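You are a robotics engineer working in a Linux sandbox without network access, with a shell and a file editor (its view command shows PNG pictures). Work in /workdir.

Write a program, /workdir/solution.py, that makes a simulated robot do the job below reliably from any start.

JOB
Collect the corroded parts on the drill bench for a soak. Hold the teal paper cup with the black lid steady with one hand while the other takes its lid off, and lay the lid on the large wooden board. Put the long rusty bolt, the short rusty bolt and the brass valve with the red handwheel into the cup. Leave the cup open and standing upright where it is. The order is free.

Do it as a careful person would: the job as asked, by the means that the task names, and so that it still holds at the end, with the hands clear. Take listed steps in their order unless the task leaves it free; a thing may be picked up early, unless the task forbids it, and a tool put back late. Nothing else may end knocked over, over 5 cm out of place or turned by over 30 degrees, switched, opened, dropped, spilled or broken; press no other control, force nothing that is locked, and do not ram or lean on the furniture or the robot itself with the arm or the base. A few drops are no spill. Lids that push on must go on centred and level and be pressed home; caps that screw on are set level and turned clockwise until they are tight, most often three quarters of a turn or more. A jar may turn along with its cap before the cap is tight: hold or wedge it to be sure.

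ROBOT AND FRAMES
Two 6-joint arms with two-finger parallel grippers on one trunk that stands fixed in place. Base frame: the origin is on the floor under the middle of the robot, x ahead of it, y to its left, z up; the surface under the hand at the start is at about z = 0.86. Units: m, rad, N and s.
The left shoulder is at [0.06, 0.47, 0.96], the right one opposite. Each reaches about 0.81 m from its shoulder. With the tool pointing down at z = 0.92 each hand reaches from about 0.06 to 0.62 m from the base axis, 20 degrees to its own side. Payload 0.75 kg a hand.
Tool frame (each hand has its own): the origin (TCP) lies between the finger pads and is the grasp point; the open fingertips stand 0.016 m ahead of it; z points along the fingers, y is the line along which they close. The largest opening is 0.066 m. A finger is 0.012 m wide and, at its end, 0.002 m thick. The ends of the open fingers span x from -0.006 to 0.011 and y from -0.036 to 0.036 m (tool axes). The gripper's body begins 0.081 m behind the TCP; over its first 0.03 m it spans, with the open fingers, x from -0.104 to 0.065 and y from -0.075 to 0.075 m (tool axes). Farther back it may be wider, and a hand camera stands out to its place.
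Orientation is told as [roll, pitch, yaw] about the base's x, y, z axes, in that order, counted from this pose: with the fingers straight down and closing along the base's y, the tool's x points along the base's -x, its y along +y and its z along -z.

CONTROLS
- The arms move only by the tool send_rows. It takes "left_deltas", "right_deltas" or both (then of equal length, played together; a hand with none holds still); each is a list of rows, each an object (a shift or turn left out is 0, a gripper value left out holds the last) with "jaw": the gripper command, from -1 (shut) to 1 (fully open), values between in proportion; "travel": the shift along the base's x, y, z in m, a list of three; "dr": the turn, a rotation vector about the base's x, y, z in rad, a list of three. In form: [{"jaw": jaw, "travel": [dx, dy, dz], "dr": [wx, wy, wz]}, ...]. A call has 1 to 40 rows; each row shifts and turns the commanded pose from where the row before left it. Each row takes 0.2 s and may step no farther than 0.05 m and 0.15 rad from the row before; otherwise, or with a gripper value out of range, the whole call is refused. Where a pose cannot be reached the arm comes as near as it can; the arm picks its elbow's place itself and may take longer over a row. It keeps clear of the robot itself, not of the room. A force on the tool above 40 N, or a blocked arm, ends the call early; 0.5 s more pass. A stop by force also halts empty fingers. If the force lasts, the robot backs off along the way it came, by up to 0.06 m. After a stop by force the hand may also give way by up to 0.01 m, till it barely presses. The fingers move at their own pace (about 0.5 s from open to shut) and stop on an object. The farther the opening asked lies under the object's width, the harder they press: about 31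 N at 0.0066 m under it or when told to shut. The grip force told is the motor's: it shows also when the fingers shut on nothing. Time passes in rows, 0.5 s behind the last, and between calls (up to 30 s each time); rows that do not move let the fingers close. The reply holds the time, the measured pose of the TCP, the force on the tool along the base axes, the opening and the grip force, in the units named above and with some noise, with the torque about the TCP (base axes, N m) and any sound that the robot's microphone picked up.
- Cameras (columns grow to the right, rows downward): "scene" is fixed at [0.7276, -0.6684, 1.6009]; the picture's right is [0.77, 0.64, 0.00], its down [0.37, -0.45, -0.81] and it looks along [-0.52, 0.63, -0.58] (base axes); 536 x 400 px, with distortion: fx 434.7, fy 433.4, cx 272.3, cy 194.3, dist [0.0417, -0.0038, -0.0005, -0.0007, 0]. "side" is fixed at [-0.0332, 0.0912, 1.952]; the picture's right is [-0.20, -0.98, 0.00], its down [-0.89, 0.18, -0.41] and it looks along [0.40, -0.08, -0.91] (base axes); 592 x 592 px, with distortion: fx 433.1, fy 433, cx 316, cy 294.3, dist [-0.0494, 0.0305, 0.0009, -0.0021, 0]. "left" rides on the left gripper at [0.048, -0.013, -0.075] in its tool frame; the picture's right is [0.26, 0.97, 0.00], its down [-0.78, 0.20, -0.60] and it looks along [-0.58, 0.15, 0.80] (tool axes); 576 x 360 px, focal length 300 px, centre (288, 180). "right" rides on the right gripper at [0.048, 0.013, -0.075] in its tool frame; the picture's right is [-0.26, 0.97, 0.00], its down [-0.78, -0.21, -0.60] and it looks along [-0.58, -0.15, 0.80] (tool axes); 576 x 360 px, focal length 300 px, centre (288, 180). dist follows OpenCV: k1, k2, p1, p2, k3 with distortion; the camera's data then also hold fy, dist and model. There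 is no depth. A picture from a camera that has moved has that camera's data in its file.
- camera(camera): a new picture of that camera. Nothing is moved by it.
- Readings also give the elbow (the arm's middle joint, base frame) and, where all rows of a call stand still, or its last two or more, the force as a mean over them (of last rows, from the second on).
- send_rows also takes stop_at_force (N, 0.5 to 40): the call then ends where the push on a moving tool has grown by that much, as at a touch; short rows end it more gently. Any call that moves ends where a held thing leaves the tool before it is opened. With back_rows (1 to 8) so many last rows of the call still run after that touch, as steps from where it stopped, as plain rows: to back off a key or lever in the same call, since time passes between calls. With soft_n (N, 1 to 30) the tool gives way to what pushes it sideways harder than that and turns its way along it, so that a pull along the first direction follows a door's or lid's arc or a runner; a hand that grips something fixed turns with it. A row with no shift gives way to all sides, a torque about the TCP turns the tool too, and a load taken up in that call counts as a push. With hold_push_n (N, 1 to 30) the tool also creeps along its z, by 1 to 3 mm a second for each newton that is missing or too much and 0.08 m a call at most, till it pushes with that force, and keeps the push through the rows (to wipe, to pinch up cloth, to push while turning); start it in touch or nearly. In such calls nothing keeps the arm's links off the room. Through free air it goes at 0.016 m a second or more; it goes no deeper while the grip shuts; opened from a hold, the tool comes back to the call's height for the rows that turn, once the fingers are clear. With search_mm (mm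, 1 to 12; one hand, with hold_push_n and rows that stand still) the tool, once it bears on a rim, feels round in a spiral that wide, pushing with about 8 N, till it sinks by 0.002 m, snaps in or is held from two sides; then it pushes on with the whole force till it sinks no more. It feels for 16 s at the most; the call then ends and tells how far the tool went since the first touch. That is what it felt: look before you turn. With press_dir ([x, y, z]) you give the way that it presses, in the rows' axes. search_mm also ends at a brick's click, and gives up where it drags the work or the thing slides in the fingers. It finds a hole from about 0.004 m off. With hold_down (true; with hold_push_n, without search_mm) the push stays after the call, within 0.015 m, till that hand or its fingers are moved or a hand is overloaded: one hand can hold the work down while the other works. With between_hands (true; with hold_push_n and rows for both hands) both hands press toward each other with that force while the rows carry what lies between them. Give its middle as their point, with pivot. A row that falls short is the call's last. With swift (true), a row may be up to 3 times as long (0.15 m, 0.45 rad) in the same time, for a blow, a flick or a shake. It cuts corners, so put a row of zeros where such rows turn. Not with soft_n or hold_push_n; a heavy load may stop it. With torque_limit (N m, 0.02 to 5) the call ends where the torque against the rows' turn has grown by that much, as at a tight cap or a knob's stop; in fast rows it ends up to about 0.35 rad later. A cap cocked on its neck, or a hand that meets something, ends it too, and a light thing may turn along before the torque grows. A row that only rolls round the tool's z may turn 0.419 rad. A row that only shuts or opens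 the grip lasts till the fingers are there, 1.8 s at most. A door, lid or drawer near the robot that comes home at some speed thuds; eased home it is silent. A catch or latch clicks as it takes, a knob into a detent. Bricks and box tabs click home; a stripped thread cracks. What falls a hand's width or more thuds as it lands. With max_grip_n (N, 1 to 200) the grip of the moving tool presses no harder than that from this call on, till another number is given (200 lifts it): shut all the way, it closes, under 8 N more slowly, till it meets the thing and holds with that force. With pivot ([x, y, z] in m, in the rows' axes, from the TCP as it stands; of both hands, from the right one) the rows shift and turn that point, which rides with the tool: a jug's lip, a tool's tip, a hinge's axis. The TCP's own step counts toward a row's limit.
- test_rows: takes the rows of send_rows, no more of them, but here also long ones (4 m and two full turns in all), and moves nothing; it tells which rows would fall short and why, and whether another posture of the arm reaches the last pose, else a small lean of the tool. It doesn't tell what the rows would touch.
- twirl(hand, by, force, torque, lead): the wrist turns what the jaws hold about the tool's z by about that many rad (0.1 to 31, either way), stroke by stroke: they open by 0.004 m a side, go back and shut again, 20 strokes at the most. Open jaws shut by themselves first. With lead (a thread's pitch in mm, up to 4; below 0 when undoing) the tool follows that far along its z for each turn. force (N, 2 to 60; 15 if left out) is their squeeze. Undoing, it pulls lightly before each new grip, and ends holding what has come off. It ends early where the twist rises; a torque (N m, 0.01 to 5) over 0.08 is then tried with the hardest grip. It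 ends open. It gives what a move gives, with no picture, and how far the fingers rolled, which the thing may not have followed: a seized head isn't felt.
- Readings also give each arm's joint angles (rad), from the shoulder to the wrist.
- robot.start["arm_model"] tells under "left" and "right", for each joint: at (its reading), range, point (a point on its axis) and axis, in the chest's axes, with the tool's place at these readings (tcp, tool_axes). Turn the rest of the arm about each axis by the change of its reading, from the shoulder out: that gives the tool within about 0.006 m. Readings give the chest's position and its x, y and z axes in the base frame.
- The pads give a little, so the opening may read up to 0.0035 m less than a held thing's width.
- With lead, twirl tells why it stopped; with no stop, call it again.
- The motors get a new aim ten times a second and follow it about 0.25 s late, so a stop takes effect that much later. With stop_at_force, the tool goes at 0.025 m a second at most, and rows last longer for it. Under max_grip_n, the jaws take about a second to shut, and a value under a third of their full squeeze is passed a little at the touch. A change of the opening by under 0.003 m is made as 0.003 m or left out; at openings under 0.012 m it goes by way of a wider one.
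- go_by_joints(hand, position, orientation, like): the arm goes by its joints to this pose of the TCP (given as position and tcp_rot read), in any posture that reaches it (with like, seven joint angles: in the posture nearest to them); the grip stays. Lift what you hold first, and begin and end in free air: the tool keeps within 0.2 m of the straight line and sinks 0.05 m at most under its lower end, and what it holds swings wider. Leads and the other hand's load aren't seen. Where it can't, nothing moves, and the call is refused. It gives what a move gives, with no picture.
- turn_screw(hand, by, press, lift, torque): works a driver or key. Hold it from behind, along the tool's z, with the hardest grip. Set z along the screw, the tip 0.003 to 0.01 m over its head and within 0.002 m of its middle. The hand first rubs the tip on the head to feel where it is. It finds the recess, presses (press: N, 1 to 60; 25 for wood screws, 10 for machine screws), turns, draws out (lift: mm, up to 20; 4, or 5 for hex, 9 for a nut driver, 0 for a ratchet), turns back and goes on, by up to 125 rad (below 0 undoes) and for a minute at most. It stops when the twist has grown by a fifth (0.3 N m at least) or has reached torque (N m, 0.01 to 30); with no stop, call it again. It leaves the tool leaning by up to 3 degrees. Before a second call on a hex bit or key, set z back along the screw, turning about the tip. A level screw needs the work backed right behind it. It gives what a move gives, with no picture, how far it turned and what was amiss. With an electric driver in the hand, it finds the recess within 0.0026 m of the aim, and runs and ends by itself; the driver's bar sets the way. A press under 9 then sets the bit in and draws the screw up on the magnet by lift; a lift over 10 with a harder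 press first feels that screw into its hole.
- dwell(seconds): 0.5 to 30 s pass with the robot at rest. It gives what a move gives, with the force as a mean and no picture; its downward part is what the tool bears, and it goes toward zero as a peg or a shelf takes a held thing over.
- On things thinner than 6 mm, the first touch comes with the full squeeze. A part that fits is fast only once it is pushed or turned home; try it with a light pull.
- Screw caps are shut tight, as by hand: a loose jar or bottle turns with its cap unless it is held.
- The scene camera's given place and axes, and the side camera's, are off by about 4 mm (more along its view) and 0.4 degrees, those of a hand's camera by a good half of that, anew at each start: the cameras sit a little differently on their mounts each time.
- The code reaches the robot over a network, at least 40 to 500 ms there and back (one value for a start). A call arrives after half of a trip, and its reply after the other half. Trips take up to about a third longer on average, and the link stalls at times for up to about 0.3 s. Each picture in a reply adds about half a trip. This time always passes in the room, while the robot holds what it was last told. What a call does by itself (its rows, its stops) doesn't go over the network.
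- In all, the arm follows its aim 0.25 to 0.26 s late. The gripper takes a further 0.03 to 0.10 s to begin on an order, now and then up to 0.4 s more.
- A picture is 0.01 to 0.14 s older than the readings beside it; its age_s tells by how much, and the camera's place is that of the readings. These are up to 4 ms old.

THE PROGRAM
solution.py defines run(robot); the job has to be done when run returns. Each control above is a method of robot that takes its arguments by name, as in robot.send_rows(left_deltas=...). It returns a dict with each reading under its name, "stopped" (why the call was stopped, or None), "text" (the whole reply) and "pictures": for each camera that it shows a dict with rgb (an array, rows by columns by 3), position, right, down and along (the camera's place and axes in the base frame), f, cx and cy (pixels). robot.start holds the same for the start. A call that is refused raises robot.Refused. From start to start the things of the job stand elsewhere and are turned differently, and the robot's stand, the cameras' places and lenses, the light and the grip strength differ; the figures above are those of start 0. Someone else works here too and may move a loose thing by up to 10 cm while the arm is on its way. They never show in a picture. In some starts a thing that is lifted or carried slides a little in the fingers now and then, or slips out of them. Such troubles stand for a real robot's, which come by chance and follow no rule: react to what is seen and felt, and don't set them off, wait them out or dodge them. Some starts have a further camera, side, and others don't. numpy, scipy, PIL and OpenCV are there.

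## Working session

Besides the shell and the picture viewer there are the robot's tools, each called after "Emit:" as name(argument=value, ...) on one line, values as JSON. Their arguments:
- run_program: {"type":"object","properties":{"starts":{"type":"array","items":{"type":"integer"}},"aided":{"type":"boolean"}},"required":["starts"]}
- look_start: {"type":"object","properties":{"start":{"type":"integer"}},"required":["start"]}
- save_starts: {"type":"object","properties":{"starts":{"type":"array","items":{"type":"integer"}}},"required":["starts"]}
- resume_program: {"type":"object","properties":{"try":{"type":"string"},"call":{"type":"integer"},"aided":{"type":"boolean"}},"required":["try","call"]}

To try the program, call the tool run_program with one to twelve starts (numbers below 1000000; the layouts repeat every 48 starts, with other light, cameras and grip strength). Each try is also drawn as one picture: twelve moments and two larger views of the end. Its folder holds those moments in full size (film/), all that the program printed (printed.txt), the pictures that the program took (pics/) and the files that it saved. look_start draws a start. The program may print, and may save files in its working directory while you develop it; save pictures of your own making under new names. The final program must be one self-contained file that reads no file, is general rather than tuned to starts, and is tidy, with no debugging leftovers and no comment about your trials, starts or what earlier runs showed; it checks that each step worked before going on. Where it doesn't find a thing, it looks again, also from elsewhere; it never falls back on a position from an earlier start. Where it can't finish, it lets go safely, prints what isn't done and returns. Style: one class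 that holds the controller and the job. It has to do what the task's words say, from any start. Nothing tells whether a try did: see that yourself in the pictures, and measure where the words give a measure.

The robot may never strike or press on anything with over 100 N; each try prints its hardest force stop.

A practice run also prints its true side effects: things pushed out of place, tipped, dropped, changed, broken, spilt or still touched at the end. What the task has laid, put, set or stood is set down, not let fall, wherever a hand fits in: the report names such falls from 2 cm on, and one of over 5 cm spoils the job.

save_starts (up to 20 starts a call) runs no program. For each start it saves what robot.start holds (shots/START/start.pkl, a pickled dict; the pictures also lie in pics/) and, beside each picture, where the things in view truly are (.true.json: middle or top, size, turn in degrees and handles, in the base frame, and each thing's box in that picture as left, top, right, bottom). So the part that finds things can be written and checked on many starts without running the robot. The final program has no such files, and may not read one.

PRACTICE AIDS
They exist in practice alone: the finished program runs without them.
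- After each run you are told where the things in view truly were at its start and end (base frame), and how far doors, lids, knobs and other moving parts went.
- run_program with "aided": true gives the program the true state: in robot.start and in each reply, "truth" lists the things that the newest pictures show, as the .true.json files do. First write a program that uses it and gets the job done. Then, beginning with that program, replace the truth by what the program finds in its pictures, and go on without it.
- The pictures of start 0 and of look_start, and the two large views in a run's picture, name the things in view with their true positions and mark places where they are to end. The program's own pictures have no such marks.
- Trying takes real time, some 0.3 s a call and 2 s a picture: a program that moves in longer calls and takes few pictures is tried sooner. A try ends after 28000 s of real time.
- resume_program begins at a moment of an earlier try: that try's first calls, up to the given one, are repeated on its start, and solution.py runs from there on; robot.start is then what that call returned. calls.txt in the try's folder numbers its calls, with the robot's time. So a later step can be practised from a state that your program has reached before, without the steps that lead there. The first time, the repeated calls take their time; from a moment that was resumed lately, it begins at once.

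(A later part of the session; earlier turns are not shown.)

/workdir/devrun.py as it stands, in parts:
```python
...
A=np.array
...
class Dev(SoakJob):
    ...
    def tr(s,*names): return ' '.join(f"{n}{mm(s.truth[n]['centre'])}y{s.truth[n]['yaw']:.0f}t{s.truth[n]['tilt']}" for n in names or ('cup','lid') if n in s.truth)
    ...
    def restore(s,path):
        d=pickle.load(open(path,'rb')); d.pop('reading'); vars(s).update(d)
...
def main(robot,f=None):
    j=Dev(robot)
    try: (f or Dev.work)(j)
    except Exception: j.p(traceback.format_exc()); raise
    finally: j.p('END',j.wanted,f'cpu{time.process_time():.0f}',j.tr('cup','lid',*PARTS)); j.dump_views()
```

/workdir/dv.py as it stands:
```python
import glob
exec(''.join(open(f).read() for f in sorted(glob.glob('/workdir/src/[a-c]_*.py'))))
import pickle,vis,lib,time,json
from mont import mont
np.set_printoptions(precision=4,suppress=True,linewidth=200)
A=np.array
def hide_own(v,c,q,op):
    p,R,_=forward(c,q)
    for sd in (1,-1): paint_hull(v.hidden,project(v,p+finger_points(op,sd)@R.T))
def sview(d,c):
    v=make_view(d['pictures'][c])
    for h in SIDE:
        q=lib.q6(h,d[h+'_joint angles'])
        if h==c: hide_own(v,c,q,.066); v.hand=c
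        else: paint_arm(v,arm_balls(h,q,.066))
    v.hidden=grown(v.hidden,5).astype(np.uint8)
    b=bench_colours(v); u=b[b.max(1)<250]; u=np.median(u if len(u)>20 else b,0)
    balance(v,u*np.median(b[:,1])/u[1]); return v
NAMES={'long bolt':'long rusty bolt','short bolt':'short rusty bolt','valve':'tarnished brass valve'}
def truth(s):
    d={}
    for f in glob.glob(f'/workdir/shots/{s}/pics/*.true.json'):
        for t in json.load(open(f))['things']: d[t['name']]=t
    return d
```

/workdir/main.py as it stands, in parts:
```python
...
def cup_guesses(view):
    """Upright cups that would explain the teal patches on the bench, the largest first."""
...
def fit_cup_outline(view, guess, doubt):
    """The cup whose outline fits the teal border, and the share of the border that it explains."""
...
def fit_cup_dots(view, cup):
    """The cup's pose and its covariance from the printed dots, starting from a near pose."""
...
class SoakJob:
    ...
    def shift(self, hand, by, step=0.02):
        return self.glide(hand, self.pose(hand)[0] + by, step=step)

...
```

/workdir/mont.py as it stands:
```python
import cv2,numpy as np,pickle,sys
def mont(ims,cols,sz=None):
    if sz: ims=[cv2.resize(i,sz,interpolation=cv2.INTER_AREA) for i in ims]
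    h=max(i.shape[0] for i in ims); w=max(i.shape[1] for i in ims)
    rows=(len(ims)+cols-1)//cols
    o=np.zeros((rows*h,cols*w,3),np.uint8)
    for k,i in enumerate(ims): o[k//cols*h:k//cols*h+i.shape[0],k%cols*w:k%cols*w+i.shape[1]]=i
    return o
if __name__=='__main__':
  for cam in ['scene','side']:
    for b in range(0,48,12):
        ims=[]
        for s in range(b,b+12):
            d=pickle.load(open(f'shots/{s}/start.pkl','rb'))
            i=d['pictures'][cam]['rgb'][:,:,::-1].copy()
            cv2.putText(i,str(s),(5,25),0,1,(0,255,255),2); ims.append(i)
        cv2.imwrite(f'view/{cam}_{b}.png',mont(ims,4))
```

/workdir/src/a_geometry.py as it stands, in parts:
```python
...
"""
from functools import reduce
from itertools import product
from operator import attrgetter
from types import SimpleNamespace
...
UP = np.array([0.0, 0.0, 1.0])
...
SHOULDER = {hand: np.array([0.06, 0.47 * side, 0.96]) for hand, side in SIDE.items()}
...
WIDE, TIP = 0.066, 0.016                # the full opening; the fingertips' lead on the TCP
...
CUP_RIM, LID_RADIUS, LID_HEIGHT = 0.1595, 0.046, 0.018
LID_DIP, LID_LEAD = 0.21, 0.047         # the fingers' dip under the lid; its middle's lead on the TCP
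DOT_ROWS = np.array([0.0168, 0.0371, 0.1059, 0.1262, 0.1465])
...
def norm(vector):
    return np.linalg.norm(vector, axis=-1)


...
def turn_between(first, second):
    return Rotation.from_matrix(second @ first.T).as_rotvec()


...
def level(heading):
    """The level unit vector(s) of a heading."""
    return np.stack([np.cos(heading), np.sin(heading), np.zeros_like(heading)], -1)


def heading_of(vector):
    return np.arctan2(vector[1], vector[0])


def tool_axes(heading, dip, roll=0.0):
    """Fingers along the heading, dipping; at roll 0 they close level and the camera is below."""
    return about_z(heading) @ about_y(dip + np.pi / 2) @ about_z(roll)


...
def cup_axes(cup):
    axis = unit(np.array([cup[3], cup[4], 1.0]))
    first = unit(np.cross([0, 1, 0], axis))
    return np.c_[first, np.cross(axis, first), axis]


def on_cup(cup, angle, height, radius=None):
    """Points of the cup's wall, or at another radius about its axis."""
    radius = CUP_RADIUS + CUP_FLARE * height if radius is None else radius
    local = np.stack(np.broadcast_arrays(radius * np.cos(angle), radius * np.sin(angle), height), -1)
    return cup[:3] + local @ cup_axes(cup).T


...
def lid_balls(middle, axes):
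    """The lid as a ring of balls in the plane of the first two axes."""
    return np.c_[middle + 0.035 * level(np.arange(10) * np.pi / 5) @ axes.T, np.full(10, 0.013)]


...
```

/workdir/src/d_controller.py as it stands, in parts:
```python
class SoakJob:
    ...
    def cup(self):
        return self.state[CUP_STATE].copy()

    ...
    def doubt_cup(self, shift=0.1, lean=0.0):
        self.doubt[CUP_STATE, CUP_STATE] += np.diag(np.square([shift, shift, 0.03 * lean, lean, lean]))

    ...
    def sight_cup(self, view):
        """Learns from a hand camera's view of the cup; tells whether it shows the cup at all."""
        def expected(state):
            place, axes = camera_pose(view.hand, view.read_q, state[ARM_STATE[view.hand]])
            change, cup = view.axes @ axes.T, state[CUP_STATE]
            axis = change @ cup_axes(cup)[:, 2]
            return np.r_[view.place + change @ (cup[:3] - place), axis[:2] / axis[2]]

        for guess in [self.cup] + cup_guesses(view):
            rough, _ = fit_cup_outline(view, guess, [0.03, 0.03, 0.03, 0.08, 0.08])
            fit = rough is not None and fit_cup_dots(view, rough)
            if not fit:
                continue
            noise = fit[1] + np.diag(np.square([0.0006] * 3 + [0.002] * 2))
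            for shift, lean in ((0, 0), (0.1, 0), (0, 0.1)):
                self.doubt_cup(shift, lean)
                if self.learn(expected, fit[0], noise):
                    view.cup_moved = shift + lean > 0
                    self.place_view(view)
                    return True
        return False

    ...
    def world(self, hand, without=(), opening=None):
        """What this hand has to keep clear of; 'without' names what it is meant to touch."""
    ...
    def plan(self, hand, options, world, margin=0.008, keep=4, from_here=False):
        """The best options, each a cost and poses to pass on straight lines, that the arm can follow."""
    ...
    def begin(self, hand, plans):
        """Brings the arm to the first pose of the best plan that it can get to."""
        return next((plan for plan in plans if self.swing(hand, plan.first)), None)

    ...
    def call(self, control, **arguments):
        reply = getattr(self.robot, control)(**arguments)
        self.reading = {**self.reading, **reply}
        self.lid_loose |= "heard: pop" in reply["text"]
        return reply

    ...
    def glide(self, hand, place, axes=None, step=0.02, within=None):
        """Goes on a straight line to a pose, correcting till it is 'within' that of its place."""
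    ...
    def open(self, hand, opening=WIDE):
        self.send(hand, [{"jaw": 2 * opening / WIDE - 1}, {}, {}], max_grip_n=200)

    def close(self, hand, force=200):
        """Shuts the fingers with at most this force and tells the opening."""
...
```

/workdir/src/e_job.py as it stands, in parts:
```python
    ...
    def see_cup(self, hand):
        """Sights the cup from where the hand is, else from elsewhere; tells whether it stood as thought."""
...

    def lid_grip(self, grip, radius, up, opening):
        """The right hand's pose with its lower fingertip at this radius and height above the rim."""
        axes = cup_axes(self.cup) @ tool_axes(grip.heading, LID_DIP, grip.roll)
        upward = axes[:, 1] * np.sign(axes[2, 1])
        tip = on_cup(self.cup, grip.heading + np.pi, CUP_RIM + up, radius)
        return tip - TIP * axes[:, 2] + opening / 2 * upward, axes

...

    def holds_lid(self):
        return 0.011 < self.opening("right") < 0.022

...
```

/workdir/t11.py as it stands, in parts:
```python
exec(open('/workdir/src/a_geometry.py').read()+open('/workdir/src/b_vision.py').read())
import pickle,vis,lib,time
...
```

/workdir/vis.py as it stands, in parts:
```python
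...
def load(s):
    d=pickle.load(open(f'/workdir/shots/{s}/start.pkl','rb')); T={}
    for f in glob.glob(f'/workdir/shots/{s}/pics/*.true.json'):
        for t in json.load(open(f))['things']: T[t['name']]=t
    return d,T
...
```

```bash
cd /workdir && python - <<'E'
import re
s=open('src/e_job.py').read()
a=s.index('    def lid_grip(self'); b=s.index('    def holds_lid(self')
new='''    def by_lid(self, way, radius, bearing, up, opening=0.0, left=0.0):
        """The right hand's pose with its lower fingertip at a radius, bearing and height from the rim's middle."""
        axes = cup_axes(self.cup) @ tool_axes(way.heading, way.dip, way.roll)
        tip = on_cup(self.cup, bearing, CUP_RIM + up, radius) + left * level(way.heading + np.pi / 2)
        return tip - TIP * axes[:, 2] + opening / 2 * axes[:, 1] * np.sign(axes[2, 1]), axes

    def prise_poses(self, way, press=0.0):
        near = way.heading + np.pi
        return [self.by_lid(way, *where, 0.056) for where in (
            (0.11, near - 0.45, -0.009), (0.06, near, -0.009), (0.041 - press, near, -0.006))]

    def push_poses(self, way):
        return [self.by_lid(way, radius, way.push + np.pi, 0.011, left=0.006)
                for radius in (0.068, LID_RADIUS - LID_SHIFT, 0.05)]

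    def pinch_poses(self, way):
        radius = 0.049 + 0.008 * abs(np.sin(way.heading - way.push))
        place, axes = self.by_lid(way, radius, way.push, 0.002 + 0.04 * way.dip, 0.016)
        return [(place - 0.07 * level(way.heading), axes), (place, axes), (place + 0.045 * UP, axes)]

    def pinch_plans(self, push, keep=4):
        options = [SimpleNamespace(push=push, heading=push + np.pi - angle, dip=dip, roll=roll, cost=angle + 2 * dip)
                   for angle, dip, roll in product(np.arange(0.8, 1.65, 0.1), (0.03, 0.12, 0.21), (np.pi / 2, -np.pi / 2))]
        for way in options:
            way.poses = self.pinch_poses(way)
        return self.plan("right", options, self.world("right", ("cup",), 0.04), keep=keep)

    def lid_plans(self):
        outward, options = heading_of(self.cup[:3] - SHOULDER["right"]), []
        for push in outward - np.arange(1.0, 1.7, 0.15):
            for pinch in self.pinch_plans(push, 1):
                options += [SimpleNamespace(push=push, heading=push + angle, dip=dip, roll=np.pi / 2,
                                            cost=0.5 * (pinch.heading - push) * -1 + angle + abs(dip - 0.21))
                            for angle, dip in product((0.7, 0.85, 1.0, 1.15), (0.1, 0.21, 0.3))]
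        for way in options:
            way.poses = self.prise_poses(way) + self.push_poses(way)
        return self.plan("right", options, self.world("right", ("cup",), 0.056))

    def loosen_lid(self, way, press):
        """Prises the lid's edge up with the lower finger and draws it aside, so that it can't snap back."""
        _, before, under = self.prise_poses(way, press)
        self.glide("right", *before, step=0.01, within=0.0015)
        self.glide("right", *under, step=0.004, within=0.0012)
        for opening in np.arange(0.048, 0.01, -0.004):
            self.open("right", opening)
            if self.lid_loose:
                break
        for radius, left in ((0.038, -0.014), (0.075, -0.02)) if self.lid_loose else ((0.075, 0.0),):
            self.glide("right", *self.by_lid(way, radius, way.heading + np.pi, 0.007, opening, left), step=0.003)

    def take_lid(self, press):
        self.open("right", 0.056)
        way = self.begin("right", self.lid_plans())
        self.doubt_cup(0.003, 0.03)
        if way is None or not self.see_cup("right"):
            return False
        self.loosen_lid(way, press)
        if not self.lid_loose:
            return False
        self.open("right", 0.056)
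        self.glide("right", *self.prise_poses(way)[0], step=0.01)
        self.doubt_cup(0.003, 0.03)
        self.see_cup("right")
        self.open("right", 0.0)
        for pose, step in zip(self.push_poses(way), (0.01, 0.003, 0.005)):
            self.glide("right", *pose, step=step, within=0.002)
        self.glide("right", *self.prise_poses(way)[0], step=0.01)
        self.open("right", 0.04)
        pinch = self.begin("right", self.pinch_plans(way.push))
        if pinch is None:
            return False
        self.glide("right", *pinch.poses[0], step=0.01, within=0.002)
        self.glide("right", *pinch.poses[1], step=0.005, within=0.002)
        self.close("right", 10)
        place, axes = self.pose("right")
        self.glide("right", *pinch.poses[2], step=0.005)
        if not self.holds_lid():
            return False
        middle = on_cup(self.cup, way.push, CUP_RIM, LID_SHIFT)
        self.lid_in_hand = (middle - place) @ axes * [1, 0, 1]
        self.load["right"], self.cup_height = lid_balls(self.lid_in_hand, np.eye(3)[:, [0, 2, 1]]), CUP_RIM
        return True

'''
s=s[:a]+new+s[b:]
open('src/e_job.py','w').write(s)
s=open('src/a_geometry.py').read()
s=s.replace("LID_DIP, LID_LEAD = 0.21, 0.047         # the fingers' dip under the lid; its middle's lead on the TCP","LID_SHIFT = 0.025                       # how far the loosened lid is pushed over the rim to be gripped")
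open('src/a_geometry.py','w').write(s)
s=open('src/d_controller.py').read()
s=s.replace('''        self.lid_loose |= "heard: pop" in reply["text"]
''','''        for sound in re.findall(r"heard:.*", reply["text"]):
            for word in re.findall(r"pop|snap", sound):
                self.lid_loose = word == "pop"
''')
s=s.replace('''        for guess in [self.cup] + cup_guesses(view):
            rough, _ = fit_cup_outline(view, guess, [0.03, 0.03, 0.03, 0.08, 0.08])
            fit = rough is not None and fit_cup_dots(view, rough)
''','''        outlines = (fit_cup_outline(view, guess, [0.03, 0.03, 0.03, 0.08, 0.08])[0]
                    for guess in [self.cup] + cup_guesses(view))
        for rough in chain(outlines, [self.cup] * self.cup_held):
            fit = rough is not None and fit_cup_dots(view, rough)
''')
open('src/d_controller.py','w').write(s)
s=open('src/a_geometry.py').read()
s=s.replace("from functools import reduce\nfrom itertools import product","import re\nfrom functools import reduce\nfrom itertools import chain, product")
open('src/a_geometry.py','w').write(s)
E
cat > exp.py <<'E'
from devrun import *
SN={84:'026_start0/snap59',90:'026_start3/snap53'}
def resume(j):
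    j.restore('/workdir/runs/'+SN[min(SN,key=lambda t:abs(t-j.reading['time']))]+'.pkl'); j.depth=0; j.lid_loose=False
def verbose(j):
    for n in ('glide','open'):
        def w(h,*a,_f=getattr(j,n),_n=n,**k):
            r=_f(h,*a,**k)
            p,R=j.pose(h); tip=p+TIP*R[:,2]-j.opening(h)/2*R[:,1]*np.sign(R[2,1]); d=tip-on_cup(j.cup,0,CUP_RIM,0)
            j.p(_n,r,f'tip r{norm(d[:2])*1000:.1f} b{np.degrees(heading_of(d)):.0f} z{d[2]*1000:.1f}',j.opening(h),j.reading[h+'_grasp_force'],j.tr()); return r
        setattr(j,n,w)
    b=j.begin
    def w(h,plans):
        r=b(h,plans); j.p('plan',r and {k:round(float(np.degrees(v))) for k,v in vars(r).items() if k in('push','heading','dip','roll')}); return r
    j.begin=w
E
cat > solution.py <<'E'
import sys; sys.path.insert(0,'/workdir')
from exp import *
def f(j):
    resume(j); verbose(j)
    j.take_lid(0)
def run(robot): main(robot,f)
E
cat kin.py
```

```text
"""offline: planning only, on an ideal kinematic robot with the true places"""
from devrun import *
import vis,lib
from t16 import tdrill
from dv import NAMES
class Fake:
    class Refused(Exception): pass
class Kin(SoakJob):
    def __init__(s,n):
        s.d,s.T=vis.load(n); r=Fake(); r.start=s.d; s.q={h:lib.q6(h,s.d[h+'_joint angles']) for h in SIDE}; s.op={h:WIDE for h in SIDE}
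        s.log=[]; s.dist=0; s.moves=0; s.next=None
        super().__init__(r); s.q0=dict(s.q)
    def read_joints(s,h): return s.q[h]
    def opening(s,h): return s.op[h]
    def swing(s,h,goal):
        w=s.route(h,goal)
        if w is None: s.log.append('noroute-'+h[0]); return False
        for q in w: s.dist+=norm((q-s.q[h])*JOINT_SWEEP); s.q[h]=q; s.moves+=1
        return True
    def follow(s,h,path,**k): s.q[h]=path[-1]; return True
    def glide(s,h,*a,**k):
        ok=super().glide(h,*a,**k)
        if not ok: s.log.append('GLIDEFAIL-'+h[0])
        return ok
    def open(s,h,o=WIDE):
        s.op[h]=o
        if h=='right' and o<.04: s.lid_loose=True
    def close(s,h,f=200): s.op[h]=.06 if (h=='left' and f==10) else .0155 if f==10 else .02; return s.op[h]
    def look(s,c,picture=None):
        if picture is not None: return super().look(c,picture)
        v=SimpleNamespace(hand=c if c in SIDE else None,place=camera_pose(c,s.q[c],np.zeros(12))[0] if c in SIDE else np.zeros(3),fake=1); return v
    def sight_cup(s,v): s.state[CUP_STATE]=[*(s.cup[:2] if s.cup_home is not None else s.T['paper coffee cup']['centre'][:2]),CUP_FOOT,0,0]; s.doubt*=.3; return True
    def calibrate_camera(s,h): pass
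    def find_drill(s):
        super().find_drill(); t=tdrill(s.T)
        if t is not None and s.moves: s.drill=np.r_[t-.01,0,t+.01,0]
    def notice(s,v):
        if not s.parts and s.wood.max()<0:
            for u in s.views[:2]:
                w,s.wanted=s.wanted,[]; super().notice(u); s.wanted=w
            for n,t in NAMES.items(): s.parts[n]=SimpleNamespace(name=n,place=A(s.T[t]['centre'][:2]),heading=np.radians(s.T[t]['yaw']+180),roll=0,support=TABLE,near=False)
        if v.hand:
            for n,p in list(s.parts.items()):
                if norm(p.place-v.place[:2])<.3: s.parts[n]=SimpleNamespace(**{**vars(p),'near':True})
    def lid_on_board(s): return True
def wrap(n):
    f=getattr(SoakJob,n)
    def g(s,*a,**k):
        t0=time.time(); c=s.cup; r=f(s,*a,**k); ok=r is not None and r is not False
        if n=='pick' and ok: s.log.append(f'{a[1][0]}:{a[0][0]}{r.tilt:.1f}{"L" if r.lean else ""}{"E" if r.end and a[1]!="valve" else ""}{"R" if r.roll else ""}')
        elif n=='move_cup': s.log.append(f'move{ok}{(s.cup-c)[:2].round(2)}')
        elif not ok and n!='release_cup': s.log.append('FAIL-'+n)
        elif n=='release_cup': s.log.append('rel')
        if time.time()-t0>8: s.log.append(f'slow-{n}{time.time()-t0:.0f}')
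        return r
    setattr(Kin,n,g)
for n in 'calibrate survey find_board hold_cup move_cup take_lid lay_lid pick put_in_cup release_cup look_at rest'.split(): wrap(n)
if __name__=='__main__':
    for n in map(int,sys.argv[1:]):
        j=Kin(n); t0=time.time(); j.work(); print(n,f't{time.time()-t0:.0f} d{j.dist:.1f} w{j.wood.max():.3f}',j.wanted,' '.join(j.log),flush=True)
```

```bash
cd /workdir && cat > t22.py <<'E'
from devrun import *
import os; os.chdir('/tmp')
for f in sys.argv[1:]:
    j=Dev.__new__(Dev); vars(j).update(pickle.load(open(f'/workdir/runs/{f}.pkl','rb')))
    t=time.time(); ps=j.lid_plans(); print(f,time.time()-t,np.degrees(heading_of(j.cup[:3]-SHOULDER['right'])),np.degrees(heading_of(j.pose('left')[1][:,2])))
    for p in ps: print({k:round(float(np.degrees(v))) for k,v in vars(p).items() if k in('push','heading','dip','roll')},round(p.cost,2),[{k:round(float(np.degrees(v))) for k,v in vars(q).items() if k in('heading','dip','roll')} for q in j.pinch_plans(p.push,1)])
E
python t22.py 026_start0/snap59 026_start3/snap53; python - <<'E'
import sys; sys.path.insert(0,'/workdir')
from dv import *
R=sorted((round(float(norm(A(truth(s)['paper coffee cup']['centre'][:2])-SHOULDER['right'][:2])),3),s) for s in range(48)); print(R)
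E
```

```text
026_start0/snap59 0.8050351142883301 64.40257982537318 -48.65810841715454
{'push': 7, 'heading': 47, 'dip': 12, 'roll': 90} 0.08 [{'heading': 95, 'dip': 2, 'roll': 90}]
{'push': 7, 'heading': 47, 'dip': 17, 'roll': 90} 0.19 [{'heading': 95, 'dip': 2, 'roll': 90}]
{'push': 7, 'heading': 47, 'dip': 6, 'roll': 90} 0.2 [{'heading': 95, 'dip': 2, 'roll': 90}]
{'push': 7, 'heading': 47, 'dip': 12, 'roll': 90} 0.22 [{'heading': 95, 'dip': 2, 'roll': 90}]
026_start3/snap53 0.9814152717590332 62.789668368316605 -58.97460693070837
{'push': 5, 'heading': 46, 'dip': 12, 'roll': 90} -0.12 [{'heading': 128, 'dip': 2, 'roll': -90}]
{'push': 5, 'heading': 46, 'dip': 12, 'roll': 90} -0.08 [{'heading': 128, 'dip': 2, 'roll': -90}]
{'push': 5, 'heading': 46, 'dip': 17, 'roll': 90} -0.03 [{'heading': 128, 'dip': 2, 'roll': -90}]
{'push': -3, 'heading': 46, 'dip': 12, 'roll': 90} -0.02 [{'heading': 125, 'dip': 2, 'roll': -90}]
[(0.566, 18), (0.569, 3), (0.577, 45), (0.581, 19), (0.59, 16), (0.598, 2), (0.603, 38), (0.613, 30), (0.644, 40), (0.656, 43), (0.669, 23), (0.669, 42), (0.673, 25), (0.676, 8), (0.676, 35), (0.682, 7), (0.682, 9), (0.683, 27), (0.687, 14), (0.687, 15), (0.698, 13), (0.7, 5), (0.701, 12), (0.706, 31), (0.709, 21), (0.711, 22), (0.714, 34), (0.714, 41), (0.719, 1), (0.719, 33), (0.72, 0), (0.724, 28), (0.725, 11), (0.731, 46), (0.733, 47), (0.74, 36), (0.741, 6), (0.744, 4), (0.747, 29), (0.764, 24), (0.784, 20), (0.792, 44), (0.83, 32), (0.85, 26), (0.883, 10), (0.905, 39), (0.914, 17), (0.926, 37)]
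```

Emit:
resume_program(try="026_start0", call=59, aided=true)

```text
start 0: the program ran to its end; ended at 113 s after 19 calls; force stops 0; side effects: coffee cup is still touched; picture: runs/027_start0/film.png
truly, at the start (base frame, m): paper coffee cup middle [0.369, 0.18, 0.941], turned -114.0 degrees; long rusty bolt middle [0.371, -0.006, 0.868], turned -19.0 degrees; short rusty bolt middle [0.361, -0.186, 0.868], turned -65.0 degrees; tarnished brass valve middle [0.513, -0.227, 0.888], turned -69.0 degrees; drill vise screw middle [0.453, 0.455, 1.07], turned to -0.0 degrees (shut 0.0, open 2520.0); drill vise jaw middle [0.53, 0.455, 1.069], slid to -0.0 (shut 0.0, open 0.028); drill press switch middle [0.52, 0.455, 1.331], turned to -0.0 degrees (shut 0.0, open 50.0); drill press chuck middle [0.585, 0.455, 1.212], turned to 0.0 degrees (shut 0.0, open 360.0); drill press table middle [0.59, 0.455, 1.041], slid to 0.06 (shut 0.0, open 0.08); drill press quill middle [0.585, 0.455, 1.303], slid to -0.0 (shut 0.0, open 0.07); cup lid middle [0.369, 0.18, 1.032], turned -114.0 degrees; drill press feed lever middle [0.62, 0.369, 1.33], turned to -0.0 degrees (shut 0.0, open 160.0); pine block middle [0.59, -0.4, 0.875], turned 0.0 degrees; table crank middle [0.72, 0.383, 1.068], turned to -0.0 degrees (shut -2160.0, open 720.0)
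truly, at the end (base frame, m): paper coffee cup middle [0.376, 0.179, 0.943], turned -112.0 degrees; long rusty bolt middle [0.371, -0.006, 0.868], turned -19.0 degrees; short rusty bolt middle [0.361, -0.186, 0.868], turned -65.0 degrees; tarnished brass valve middle [0.513, -0.227, 0.888], turned -69.0 degrees; cup lid middle [0.38, 0.182, 1.033], turned -112.0 degrees; drill vise screw middle [0.453, 0.455, 1.07], turned to -0.0 degrees (shut 0.0, open 2520.0); spring clamp middle [0.296, -0.105, 0.711], turned 0.0 degrees; drill vise jaw middle [0.53, 0.455, 1.069], slid to -0.0 (shut 0.0, open 0.028); drill press table middle [0.59, 0.455, 1.041], slid to 0.06 (shut 0.0, open 0.08); oak board middle [0.65, -0.1, 0.875], turned 0.0 degrees; table crank middle [0.72, 0.383, 1.068], turned to -0.0 degrees (shut -2160.0, open 720.0)
truly, parts that move: drill vise screw turns from 0 (shut) to 2520 (open) degrees: -0 at the start, -0 to -0 on the way, -0 at the end; drill vise jaw slides from 0 (shut) to 28 (open) mm: -0 at the start, -0 to -0 on the way, -0 at the end; drill press switch turns from 0 (shut) to 50 (open) degrees: -0 at the start, -0 to -0 on the way, -0 at the end; drill press chuck turns from 0 (shut) to 360 (open) degrees: 0 at the start, 0 to 0 on the way, 0 at the end; drill press table slides from 0 (shut) to 80 (open) mm: 60 at the start, 60 to 60 on the way, 60 at the end; drill press quill slides from 0 (shut) to 70 (open) mm: -0 at the start, -0 to -0 on the way, -0 at the end; drill press feed lever turns from 0 (shut) to 160 (open) degrees: -0 at the start, -0 to -0 on the way, -0 at the end; table crank turns from -2160 (shut) to 720 (open) degrees: -0 at the start, -0 to -0 on the way, -0 at the end
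```

Emit:
resume_program(try="026_start3", call=53, aided=true)

```text
start 3: the program ran to its end; ended at 120 s after 17 calls; force stops 0; side effects: coffee cup is still touched; picture: runs/028_start3/film.png
truly, at the start (base frame, m): paper coffee cup middle [0.325, 0.034, 0.941], turned 58.0 degrees; long rusty bolt middle [0.397, -0.165, 0.868], turned 163.0 degrees; short rusty bolt middle [0.436, -0.261, 0.868], turned -69.0 degrees; tarnished brass valve middle [0.299, -0.414, 0.888], turned 77.0 degrees; drill vise screw middle [0.403, 0.455, 1.07], turned to -0.0 degrees (shut 0.0, open 2520.0); drill vise jaw middle [0.48, 0.455, 1.069], slid to -0.0 (shut 0.0, open 0.028); drill press chuck middle [0.535, 0.455, 1.212], turned to 0.0 degrees (shut 0.0, open 360.0); drill press switch middle [0.47, 0.455, 1.331], turned to -0.0 degrees (shut 0.0, open 50.0); drill press table middle [0.54, 0.455, 1.041], slid to 0.06 (shut 0.0, open 0.08); drill press quill middle [0.535, 0.455, 1.303], slid to -0.0 (shut 0.0, open 0.07); cup lid middle [0.325, 0.034, 1.032], turned 58.0 degrees; drill press feed lever middle [0.57, 0.369, 1.33], turned to -0.0 degrees (shut 0.0, open 160.0); table crank middle [0.67, 0.383, 1.068], turned to -0.0 degrees (shut -2160.0, open 720.0)
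truly, at the end (base frame, m): paper coffee cup middle [0.33, 0.031, 0.942], turned 59.0 degrees; long rusty bolt middle [0.397, -0.165, 0.868], turned 163.0 degrees; short rusty bolt middle [0.436, -0.261, 0.868], turned -69.0 degrees; tarnished brass valve middle [0.299, -0.414, 0.888], turned 77.0 degrees; cup lid middle [0.337, 0.03, 1.032], turned 65.0 degrees; spring clamp middle [0.246, -0.105, 0.711], turned 0.0 degrees; oak board middle [0.6, -0.1, 0.875], turned 0.0 degrees; spring clamp middle [0.246, -0.23, 0.711], turned 0.0 degrees
truly, parts that move: drill vise screw turns from 0 (shut) to 2520 (open) degrees: -0 at the start, -0 to -0 on the way, -0 at the end; drill vise jaw slides from 0 (shut) to 28 (open) mm: -0 at the start, -0 to -0 on the way, -0 at the end; drill press chuck turns from 0 (shut) to 360 (open) degrees: 0 at the start, 0 to 0 on the way, 0 at the end; drill press switch turns from 0 (shut) to 50 (open) degrees: -0 at the start, -0 to -0 on the way, -0 at the end; drill press table slides from 0 (shut) to 80 (open) mm: 60 at the start, 60 to 60 on the way, 60 at the end; drill press quill slides from 0 (shut) to 70 (open) mm: -0 at the start, -0 to -0 on the way, -0 at the end; drill press feed lever turns from 0 (shut) to 160 (open) degrees: -0 at the start, -0 to -0 on the way, -0 at the end; table crank turns from -2160 (shut) to 720 (open) degrees: -0 at the start, -0 to -0 on the way, -0 at the end
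```

```bash
cd /workdir && for r in $(ls -d runs/* | tail -2); do echo $r; cut -c1-170 $r/log.txt; done
```

```text
runs/027_start0
 60    85  open None tip r427.6 b-64 z54.4 0.056 0.1 cup[372,178,941]y-113t0 lid[372,178,1032]y-113t0
 62    89  plan {'push': 7, 'heading': 47, 'dip': 12, 'roll': 90}
 63    89  sight right True False [376,179,940] [1.  0.6] cup[372,178,941]y-113t0
 67    95  glide True tip r60.5 b-133 z-7.2 0.056 0.1 cup[372,177,941]y-113t0 lid[372,177,1032]y-113t0
 69    98  glide True tip r41.2 b-135 z-5.3 0.056 0.2 cup[374,179,942]y-112t2 lid[375,181,1033]y-112t2
 70   100  open None tip r39.9 b-134 z-1.5 0.048 0.2 cup[374,179,942]y-112t2 lid[376,182,1033]y-112t2
 71   101  open None tip r39.0 b-134 z0.2 0.0442 0.6 cup[374,180,942]y-112t2 lid[376,183,1033]y-112t2
 72   102  open None tip r38.4 b-134 z2.1 0.04 0.3 cup[375,180,942]y-112t3 lid[377,183,1033]y-112t3
 73   104  open None tip r37.9 b-134 z3.8 0.0362 0.4 cup[375,180,942]y-112t3 lid[378,183,1033]y-112t3
 74   105  open None tip r37.4 b-133 z5.6 0.0323 0.3 cup[375,180,942]y-112t3 lid[378,184,1033]y-112t3
 75   106  open None tip r36.9 b-133 z7.0 0.0285 0.3 cup[375,180,943]y-112t3 lid[379,184,1033]y-112t3
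 76   108  NOTE send_rows None ['heard: pop']
 76   108  open None tip r36.1 b-133 z8.1 0.0246 0.7 cup[375,180,943]y-112t4 lid[379,185,1033]y-111t5
 77   110  NOTE send_rows None ['heard: snap']
 77   110  glide True tip r40.1 b-114 z5.4 0.0246 0.1 cup[376,179,943]y-112t3 lid[380,182,1033]y-112t3
 78   113  glide True tip r77.2 b-118 z10.1 0.0246 0.0 cup[376,179,943]y-112t3 lid[380,182,1033]y-112t3
 78   113 <take_lid(0) False from 59 cup[376,179,943]y-112t3 lid[380,182,1033]y-112t3
 78   113 END ['long bolt', 'short bolt', 'valve'] cpu2 cup[376,179,943]y-112t3 lid[380,182,1033]y-112t3 long bolt[371,-6,868]y-19t3 short bolt[361,-186,868]y-65t4 valve[
runs/028_start3
 54    91  open None tip r255.7 b-47 z70.5 0.0559 0.1 cup[327,33,941]y59t0 lid[327,33,1032]y59t0
 58    99  plan {'push': 5, 'heading': 46, 'dip': 12, 'roll': 90}
 59    99  sight right True False [324,35,940] [-0.3  0.3] cup[327,32,941]y59t0
 61   103  glide True tip r59.2 b-134 z-9.5 0.0559 0.0 cup[327,32,941]y59t0 lid[327,32,1032]y59t0
 64   108  glide True tip r40.5 b-135 z-6.4 0.0561 0.4 cup[329,33,941]y59t1 lid[329,33,1032]y59t1
 65   110  open None tip r39.5 b-134 z-1.4 0.0483 0.8 cup[329,33,942]y59t1 lid[330,34,1032]y59t1
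 66   111  open None tip r39.0 b-135 z0.8 0.0445 0.6 cup[329,33,942]y59t1 lid[331,35,1033]y59t1
 67   113  open None tip r38.3 b-133 z4.0 0.0398 1.2 cup[330,33,942]y59t1 lid[331,35,1033]y59t1
 68   114  NOTE send_rows None ['heard: pop']
 68   114  open None tip r37.6 b-133 z6.2 0.0357 0.0 cup[329,33,942]y59t2 lid[332,36,1033]y60t4
 69   116  NOTE send_rows None ['heard: snap']
 69   116  glide True tip r40.0 b-115 z5.2 0.0355 0.1 cup[330,32,942]y59t2 lid[337,30,1032]y65t4
 70   120  glide True tip r78.9 b-119 z6.1 0.0357 0.0 cup[330,31,942]y59t2 lid[337,30,1032]y65t4
 70   120 <take_lid(0) False from 53 cup[330,31,942]y59t2 lid[337,30,1032]y65t4
 70   120 END ['long bolt', 'short bolt', 'valve'] cpu2 cup[330,31,942]y59t2 lid[337,30,1032]y65t4 long bolt[397,-165,868]y163t3 short bolt[436,-261,868]y-69t4 valve[299,
```

```bash
cd /workdir && cp src/e_job.py old_e_job_push.py && python - <<'E'
s=open('src/e_job.py').read()
a=s.index('    def by_lid(self'); b=s.index('    def holds_lid(self')
new='''    def by_lid(self, way, radius, up, aside=0.0, opening=WIDE):
        """The right hand's pose with its lower fingertip at a radius and a height from the rim's middle."""
        axes = cup_axes(self.cup) @ tool_axes(way.heading, LID_DIP, way.roll)
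        tip = on_cup(self.cup, way.heading + np.pi, CUP_RIM + up, radius) + aside * axes[:, 0]
        return tip - TIP * axes[:, 2] + opening / 2 * axes[:, 1] * np.sign(axes[2, 1]), axes

    def lid_plans(self):
        outward = heading_of(self.cup[:3] - SHOULDER["right"])
        options = [SimpleNamespace(heading=outward + by, roll=roll, cost=abs(by))
                   for by in np.arange(-0.6, 0.61, 0.1) for roll in (np.pi / 2, -np.pi / 2)]
        for way in options:
            way.poses = [self.by_lid(way, 0.09, -0.009, 0.025), self.by_lid(way, 0.042, -0.007),
                         self.by_lid(way, 0.01, 0.0), self.by_lid(way, 0.025, 0.035)]
        return self.plan("right", options, self.world("right", ("cup",), WIDE))

    def prise_lid(self, way, press):
        """Sets the lower fingertip on the wall under the lid's edge and raises it by closing the grip."""
        self.glide("right", *self.by_lid(way, 0.056, -0.009), step=0.01, within=0.0015)
        self.glide("right", *self.by_lid(way, 0.0425 - press, -0.006), step=0.004, within=0.0012)
        for opening in np.arange(0.058, 0.02, -0.004):
            self.open("right", opening)
            if self.lid_loose:
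                self.open("right", max(opening - 0.008, 0.024))
                break
        return self.lid_loose

    def take_lid(self, press):
        """Prises the lid's edge up, slides the lower finger under it and lifts it off in the grip."""
        self.open("right")
        way = self.begin("right", self.lid_plans())
        self.doubt_cup(0.003, 0.02)
        if way is None or not self.see_cup("right"):
            return False
        ahead = level(way.heading)
        self.prise_lid(way, press)
        for by, up in ((0.005, 0.002), (0.007, 0.0), (0.014, 0.0)):
            if self.lid_loose:
                self.shift("right", by * ahead + up * UP, 0.002)
        if not self.lid_loose:
            self.glide("right", *self.by_lid(way, 0.09, -0.009), step=0.01)
            return False
        self.close("right", 10)
        self.shift("right", 0.04 * UP - 0.01 * ahead, 0.005)
        if not self.holds_lid():
            return False
        self.load["right"], self.cup_height = lid_balls(LID_LEAD * UP, np.eye(3)[:, [0, 2, 1]]), CUP_RIM
        return True

'''
s=s[:a]+new+s[b:]
open('src/e_job.py','w').write(s)
s=open('src/a_geometry.py').read()
s=s.replace("LID_SHIFT = 0.025                       # how far the loosened lid is pushed over the rim to be gripped","LID_DIP, LID_LEAD = 0.21, 0.047         # the fingers' dip under the lid; its middle's lead on the TCP")
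open('src/a_geometry.py','w').write(s)
s=open('exp.py').read()
s=s.replace("    for n in ('glide','open'):","    p0,R0=j.pose('left')\n    for n in ('glide','open','close'):")
s=s.replace("j.reading[h+'_grasp_force'],j.tr())","j.reading[h+'_grasp_force'],j.tr(),'L',mm(j.pose('left')[0]-p0),np.degrees(turn_between(R0,j.pose('left')[1])).round(1),j.opening('left'))")
open('exp.py','w').write(s)
E
```

```text
(no output)
```

Emit:
resume_program(try="026_start0", call=59, aided=true)

```text
start 0: the program ran to its end; ended at 118 s after 22 calls; force stops 0; side effects: coffee cup is still touched; coffee cup/cap is still touched; picture: runs/029_start0/film.png
truly, at the start (base frame, m): paper coffee cup middle [0.369, 0.18, 0.941], turned -114.0 degrees; long rusty bolt middle [0.371, -0.006, 0.868], turned -19.0 degrees; short rusty bolt middle [0.361, -0.186, 0.868], turned -65.0 degrees; tarnished brass valve middle [0.513, -0.227, 0.888], turned -69.0 degrees; drill vise screw middle [0.453, 0.455, 1.07], turned to -0.0 degrees (shut 0.0, open 2520.0); drill vise jaw middle [0.53, 0.455, 1.069], slid to -0.0 (shut 0.0, open 0.028); drill press switch middle [0.52, 0.455, 1.331], turned to -0.0 degrees (shut 0.0, open 50.0); drill press chuck middle [0.585, 0.455, 1.212], turned to 0.0 degrees (shut 0.0, open 360.0); drill press table middle [0.59, 0.455, 1.041], slid to 0.06 (shut 0.0, open 0.08); drill press quill middle [0.585, 0.455, 1.303], slid to -0.0 (shut 0.0, open 0.07); cup lid middle [0.369, 0.18, 1.032], turned -114.0 degrees; drill press feed lever middle [0.62, 0.369, 1.33], turned to -0.0 degrees (shut 0.0, open 160.0); pine block middle [0.59, -0.4, 0.875], turned 0.0 degrees; table crank middle [0.72, 0.383, 1.068], turned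 to -0.0 degrees (shut -2160.0, open 720.0)
truly, at the end (base frame, m): paper coffee cup middle [0.374, 0.18, 0.944], turned -112.0 degrees; long rusty bolt middle [0.371, -0.006, 0.868], turned -19.0 degrees; short rusty bolt middle [0.361, -0.186, 0.868], turned -65.0 degrees; tarnished brass valve middle [0.513, -0.227, 0.888], turned -69.0 degrees; cup lid middle [0.379, 0.185, 1.078], turned -102.0 degrees; drill vise screw middle [0.453, 0.455, 1.07], turned to -0.0 degrees (shut 0.0, open 2520.0); drill vise jaw middle [0.53, 0.455, 1.069], slid to -0.0 (shut 0.0, open 0.028); spring clamp middle [0.296, -0.105, 0.711], turned 0.0 degrees; drill press table middle [0.59, 0.455, 1.041], slid to 0.06 (shut 0.0, open 0.08); drill press chuck middle [0.585, 0.455, 1.212], turned to 0.0 degrees (shut 0.0, open 360.0); oak board middle [0.65, -0.1, 0.875], turned 0.0 degrees; drill press feed lever middle [0.62, 0.369, 1.33], turned to -0.0 degrees (shut 0.0, open 160.0); drill press switch middle [0.52, 0.455, 1.331], turned to -0.0 degrees (shut 0.0, open 50.0); table crank middle [0.72, 0.383, 1.068], turned to -0.0 degrees (shut -2160.0, open 720.0); drill press quill middle [0.585, 0.455, 1.303], slid to -0.0 (shut 0.0, open 0.07)
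truly, parts that move: drill vise screw turns from 0 (shut) to 2520 (open) degrees: -0 at the start, -0 to -0 on the way, -0 at the end; drill vise jaw slides from 0 (shut) to 28 (open) mm: -0 at the start, -0 to -0 on the way, -0 at the end; drill press switch turns from 0 (shut) to 50 (open) degrees: -0 at the start, -0 to -0 on the way, -0 at the end; drill press chuck turns from 0 (shut) to 360 (open) degrees: 0 at the start, 0 to 0 on the way, 0 at the end; drill press table slides from 0 (shut) to 80 (open) mm: 60 at the start, 60 to 60 on the way, 60 at the end; drill press quill slides from 0 (shut) to 70 (open) mm: -0 at the start, -0 to -0 on the way, -0 at the end; drill press feed lever turns from 0 (shut) to 160 (open) degrees: -0 at the start, -0 to -0 on the way, -0 at the end; table crank turns from -2160 (shut) to 720 (open) degrees: -0 at the start, -0 to -0 on the way, -0 at the end
```

Emit:
resume_program(try="026_start3", call=53, aided=true)

```text
start 3: the program ran to its end; ended at 104 s after 10 calls; force stops 0; side effects: coffee cup is still touched; picture: runs/030_start3/film.png
truly, at the start (base frame, m): paper coffee cup middle [0.325, 0.034, 0.941], turned 58.0 degrees; long rusty bolt middle [0.397, -0.165, 0.868], turned 163.0 degrees; short rusty bolt middle [0.436, -0.261, 0.868], turned -69.0 degrees; tarnished brass valve middle [0.299, -0.414, 0.888], turned 77.0 degrees; drill vise screw middle [0.403, 0.455, 1.07], turned to -0.0 degrees (shut 0.0, open 2520.0); drill vise jaw middle [0.48, 0.455, 1.069], slid to -0.0 (shut 0.0, open 0.028); drill press chuck middle [0.535, 0.455, 1.212], turned to 0.0 degrees (shut 0.0, open 360.0); drill press switch middle [0.47, 0.455, 1.331], turned to -0.0 degrees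 (shut 0.0, open 50.0); drill press table middle [0.54, 0.455, 1.041], slid to 0.06 (shut 0.0, open 0.08); drill press quill middle [0.535, 0.455, 1.303], slid to -0.0 (shut 0.0, open 0.07); cup lid middle [0.325, 0.034, 1.032], turned 58.0 degrees; drill press feed lever middle [0.57, 0.369, 1.33], turned to -0.0 degrees (shut 0.0, open 160.0); table crank middle [0.67, 0.383, 1.068], turned to -0.0 degrees (shut -2160.0, open 720.0)
truly, at the end (base frame, m): paper coffee cup middle [0.327, 0.032, 0.941], turned 59.0 degrees; long rusty bolt middle [0.397, -0.165, 0.868], turned 163.0 degrees; short rusty bolt middle [0.436, -0.261, 0.868], turned -69.0 degrees; tarnished brass valve middle [0.299, -0.414, 0.888], turned 77.0 degrees; cup lid middle [0.327, 0.032, 1.032], turned 59.0 degrees; spring clamp middle [0.246, -0.105, 0.711], turned 0.0 degrees; oak board middle [0.6, -0.1, 0.875], turned 0.0 degrees; spring clamp middle [0.246, -0.23, 0.711], turned 0.0 degrees; pine block middle [0.5, -0.439, 0.875], turned 0.0 degrees
truly, parts that move: drill vise screw turns from 0 (shut) to 2520 (open) degrees: -0 at the start, -0 to -0 on the way, -0 at the end; drill vise jaw slides from 0 (shut) to 28 (open) mm: -0 at the start, -0 to -0 on the way, -0 at the end; drill press chuck turns from 0 (shut) to 360 (open) degrees: 0 at the start, 0 to 0 on the way, 0 at the end; drill press switch turns from 0 (shut) to 50 (open) degrees: -0 at the start, -0 to -0 on the way, -0 at the end; drill press table slides from 0 (shut) to 80 (open) mm: 60 at the start, 60 to 60 on the way, 60 at the end; drill press quill slides from 0 (shut) to 70 (open) mm: -0 at the start, -0 to -0 on the way, -0 at the end; drill press feed lever turns from 0 (shut) to 160 (open) degrees: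 -0 at the start, -0 to -0 on the way, -0 at the end; table crank turns from -2160 (shut) to 720 (open) degrees: -0 at the start, -0 to -0 on the way, -0 at the end
```

```bash
cd /workdir && for r in $(ls -d runs/* | tail -2); do echo $r; cut -c1-170 $r/log.txt; done
```

```text
runs/029_start0
 60    85  open None tip r431.5 b-64 z53.3 0.0659 0.0 cup[372,178,941]y-113t0 lid[372,178,1032]y-113t0 L [0,0,0] [ 0.  0. -0.] 0.0608
 62    89  plan {'heading': 82, 'roll': 90}
 63    89  sight right True False [375,178,941] [0.1 0.1] cup[372,178,941]y-113t0
 67    94  glide True tip r56.7 b-99 z-10.0 0.0659 0.0 cup[372,177,941]y-113t0 lid[372,177,1032]y-113t0 L [1,-1,0] [ 0. -0. -0.] 0.0608
 69    97  glide True tip r42.6 b-97 z-6.6 0.0659 0.0 cup[372,178,941]y-113t0 lid[372,178,1032]y-113t0 L [1,-1,0] [-0.   0.1  0.1] 0.0608
 70    98  open None tip r41.3 b-97 z-2.7 0.0579 0.1 cup[372,178,942]y-112t1 lid[373,180,1032]y-112t1 L [1,-1,0] [-0.1  0.2  0.1] 0.0602
 71   100  open None tip r40.5 b-97 z-0.7 0.0541 0.3 cup[373,179,942]y-112t1 lid[373,180,1033]y-112t1 L [1,-1,0] [-0.2  0.2  0.2] 0.0602
 72   101  open None tip r39.2 b-98 z3.1 0.0502 0.2 cup[373,179,942]y-112t2 lid[373,182,1033]y-112t2 L [1,-1,0] [-0.2  0.3  0.3] 0.0602
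 73   102  open None tip r38.9 b-99 z4.0 0.0461 0.0 cup[373,179,942]y-112t2 lid[373,182,1033]y-112t2 L [1,-1,0] [-0.2  0.2  0.2] 0.0598
 74   104  NOTE send_rows None ['heard: pop']
 74   104  open None tip r38.3 b-99 z5.5 0.0422 0.0 cup[373,179,942]y-112t2 lid[373,183,1032]y-112t4 L [1,-1,0] [-0.2  0.2  0.1] 0.0598
 75   105  open None tip r37.2 b-98 z8.7 0.0342 0.2 cup[375,177,944]y-112t4 lid[373,183,1036]y-112t4 L [2,-1,1] [ 0.1 -0.2  0.2] 0.0576
 76   107  glide True tip r32.6 b-98 z8.7 0.0339 0.0 cup[375,178,944]y-112t4 lid[373,183,1037]y-112t5 L [2,0,0] [ 0.  -0.1  0.3] 0.0576
 77   108  glide True tip r26.0 b-97 z9.7 0.0339 0.0 cup[375,178,944]y-112t4 lid[374,185,1037]y-112t7 L [2,0,0] [-0.2  0.3  0.7] 0.0579
 78   111  glide True tip r11.9 b-95 z12.7 0.0339 0.0 cup[376,183,944]y-110t8 lid[380,192,1037]y-104t12 L [2,1,0] [-0.4  0.6  1.1] 0.0573
 80   115  closed r [372,156,1051] F [-2. -4.  4.] op 0.0154 8.8 cup[374,180,944]y-112t7 lid[382,194,1043]y-102t12
 80   115  close 0.0154 tip r8.3 b-96 z18.6 0.0154 8.8 cup[374,180,944]y-112t7 lid[382,194,1043]y-102t12 L [0,-1,0] [ 0.1  0.  -0.2] 0.0573
 81   118  glide True tip r18.1 b-101 z53.8 0.0154 9.0 cup[374,180,944]y-112t7 lid[379,185,1077]y-102t13 L [0,-1,0] [ 0.   0.1 -0.1] 0.0573
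 81   118 <take_lid(0) True from 59 cup[374,180,944]y-112t7 lid[379,185,1077]y-102t13
 81   118 END ['long bolt', 'short bolt', 'valve'] cpu1 cup[374,180,944]y-112t7 lid[379,185,1077]y-102t13 long bolt[371,-6,868]y-19t3 short bolt[361,-186,868]y-65t4 valve
runs/030_start3
 54    91  open None tip r252.2 b-47 z69.2 0.066 0.0 cup[327,33,941]y59t0 lid[327,33,1032]y59t0 L [0,0,0] [-0. -0.  0.] 0.0601
 56    95  plan {'heading': 74, 'roll': -90}
 57    95  sight right False  [320,35,941] [-0.  0.] cup[327,33,941]y59t0
 61   100   sight right False  [320,35,941] [-0.  0.] cup[327,32,941]y59t0
 63   103   sight right True True [322,40,934] [-0.4  2.1] cup[327,32,941]y59t0
 63   103  <calibrate(right,1) True from 59 
 63   103 <take_lid(0) False from 53 cup[327,32,941]y59t0 lid[327,32,1032]y59t0
 63   103 END ['long bolt', 'short bolt', 'valve'] cpu4 cup[327,32,941]y59t0 lid[327,32,1032]y59t0 long bolt[397,-165,868]y163t3 short bolt[436,-261,868]y-69t4 valve[299,
```

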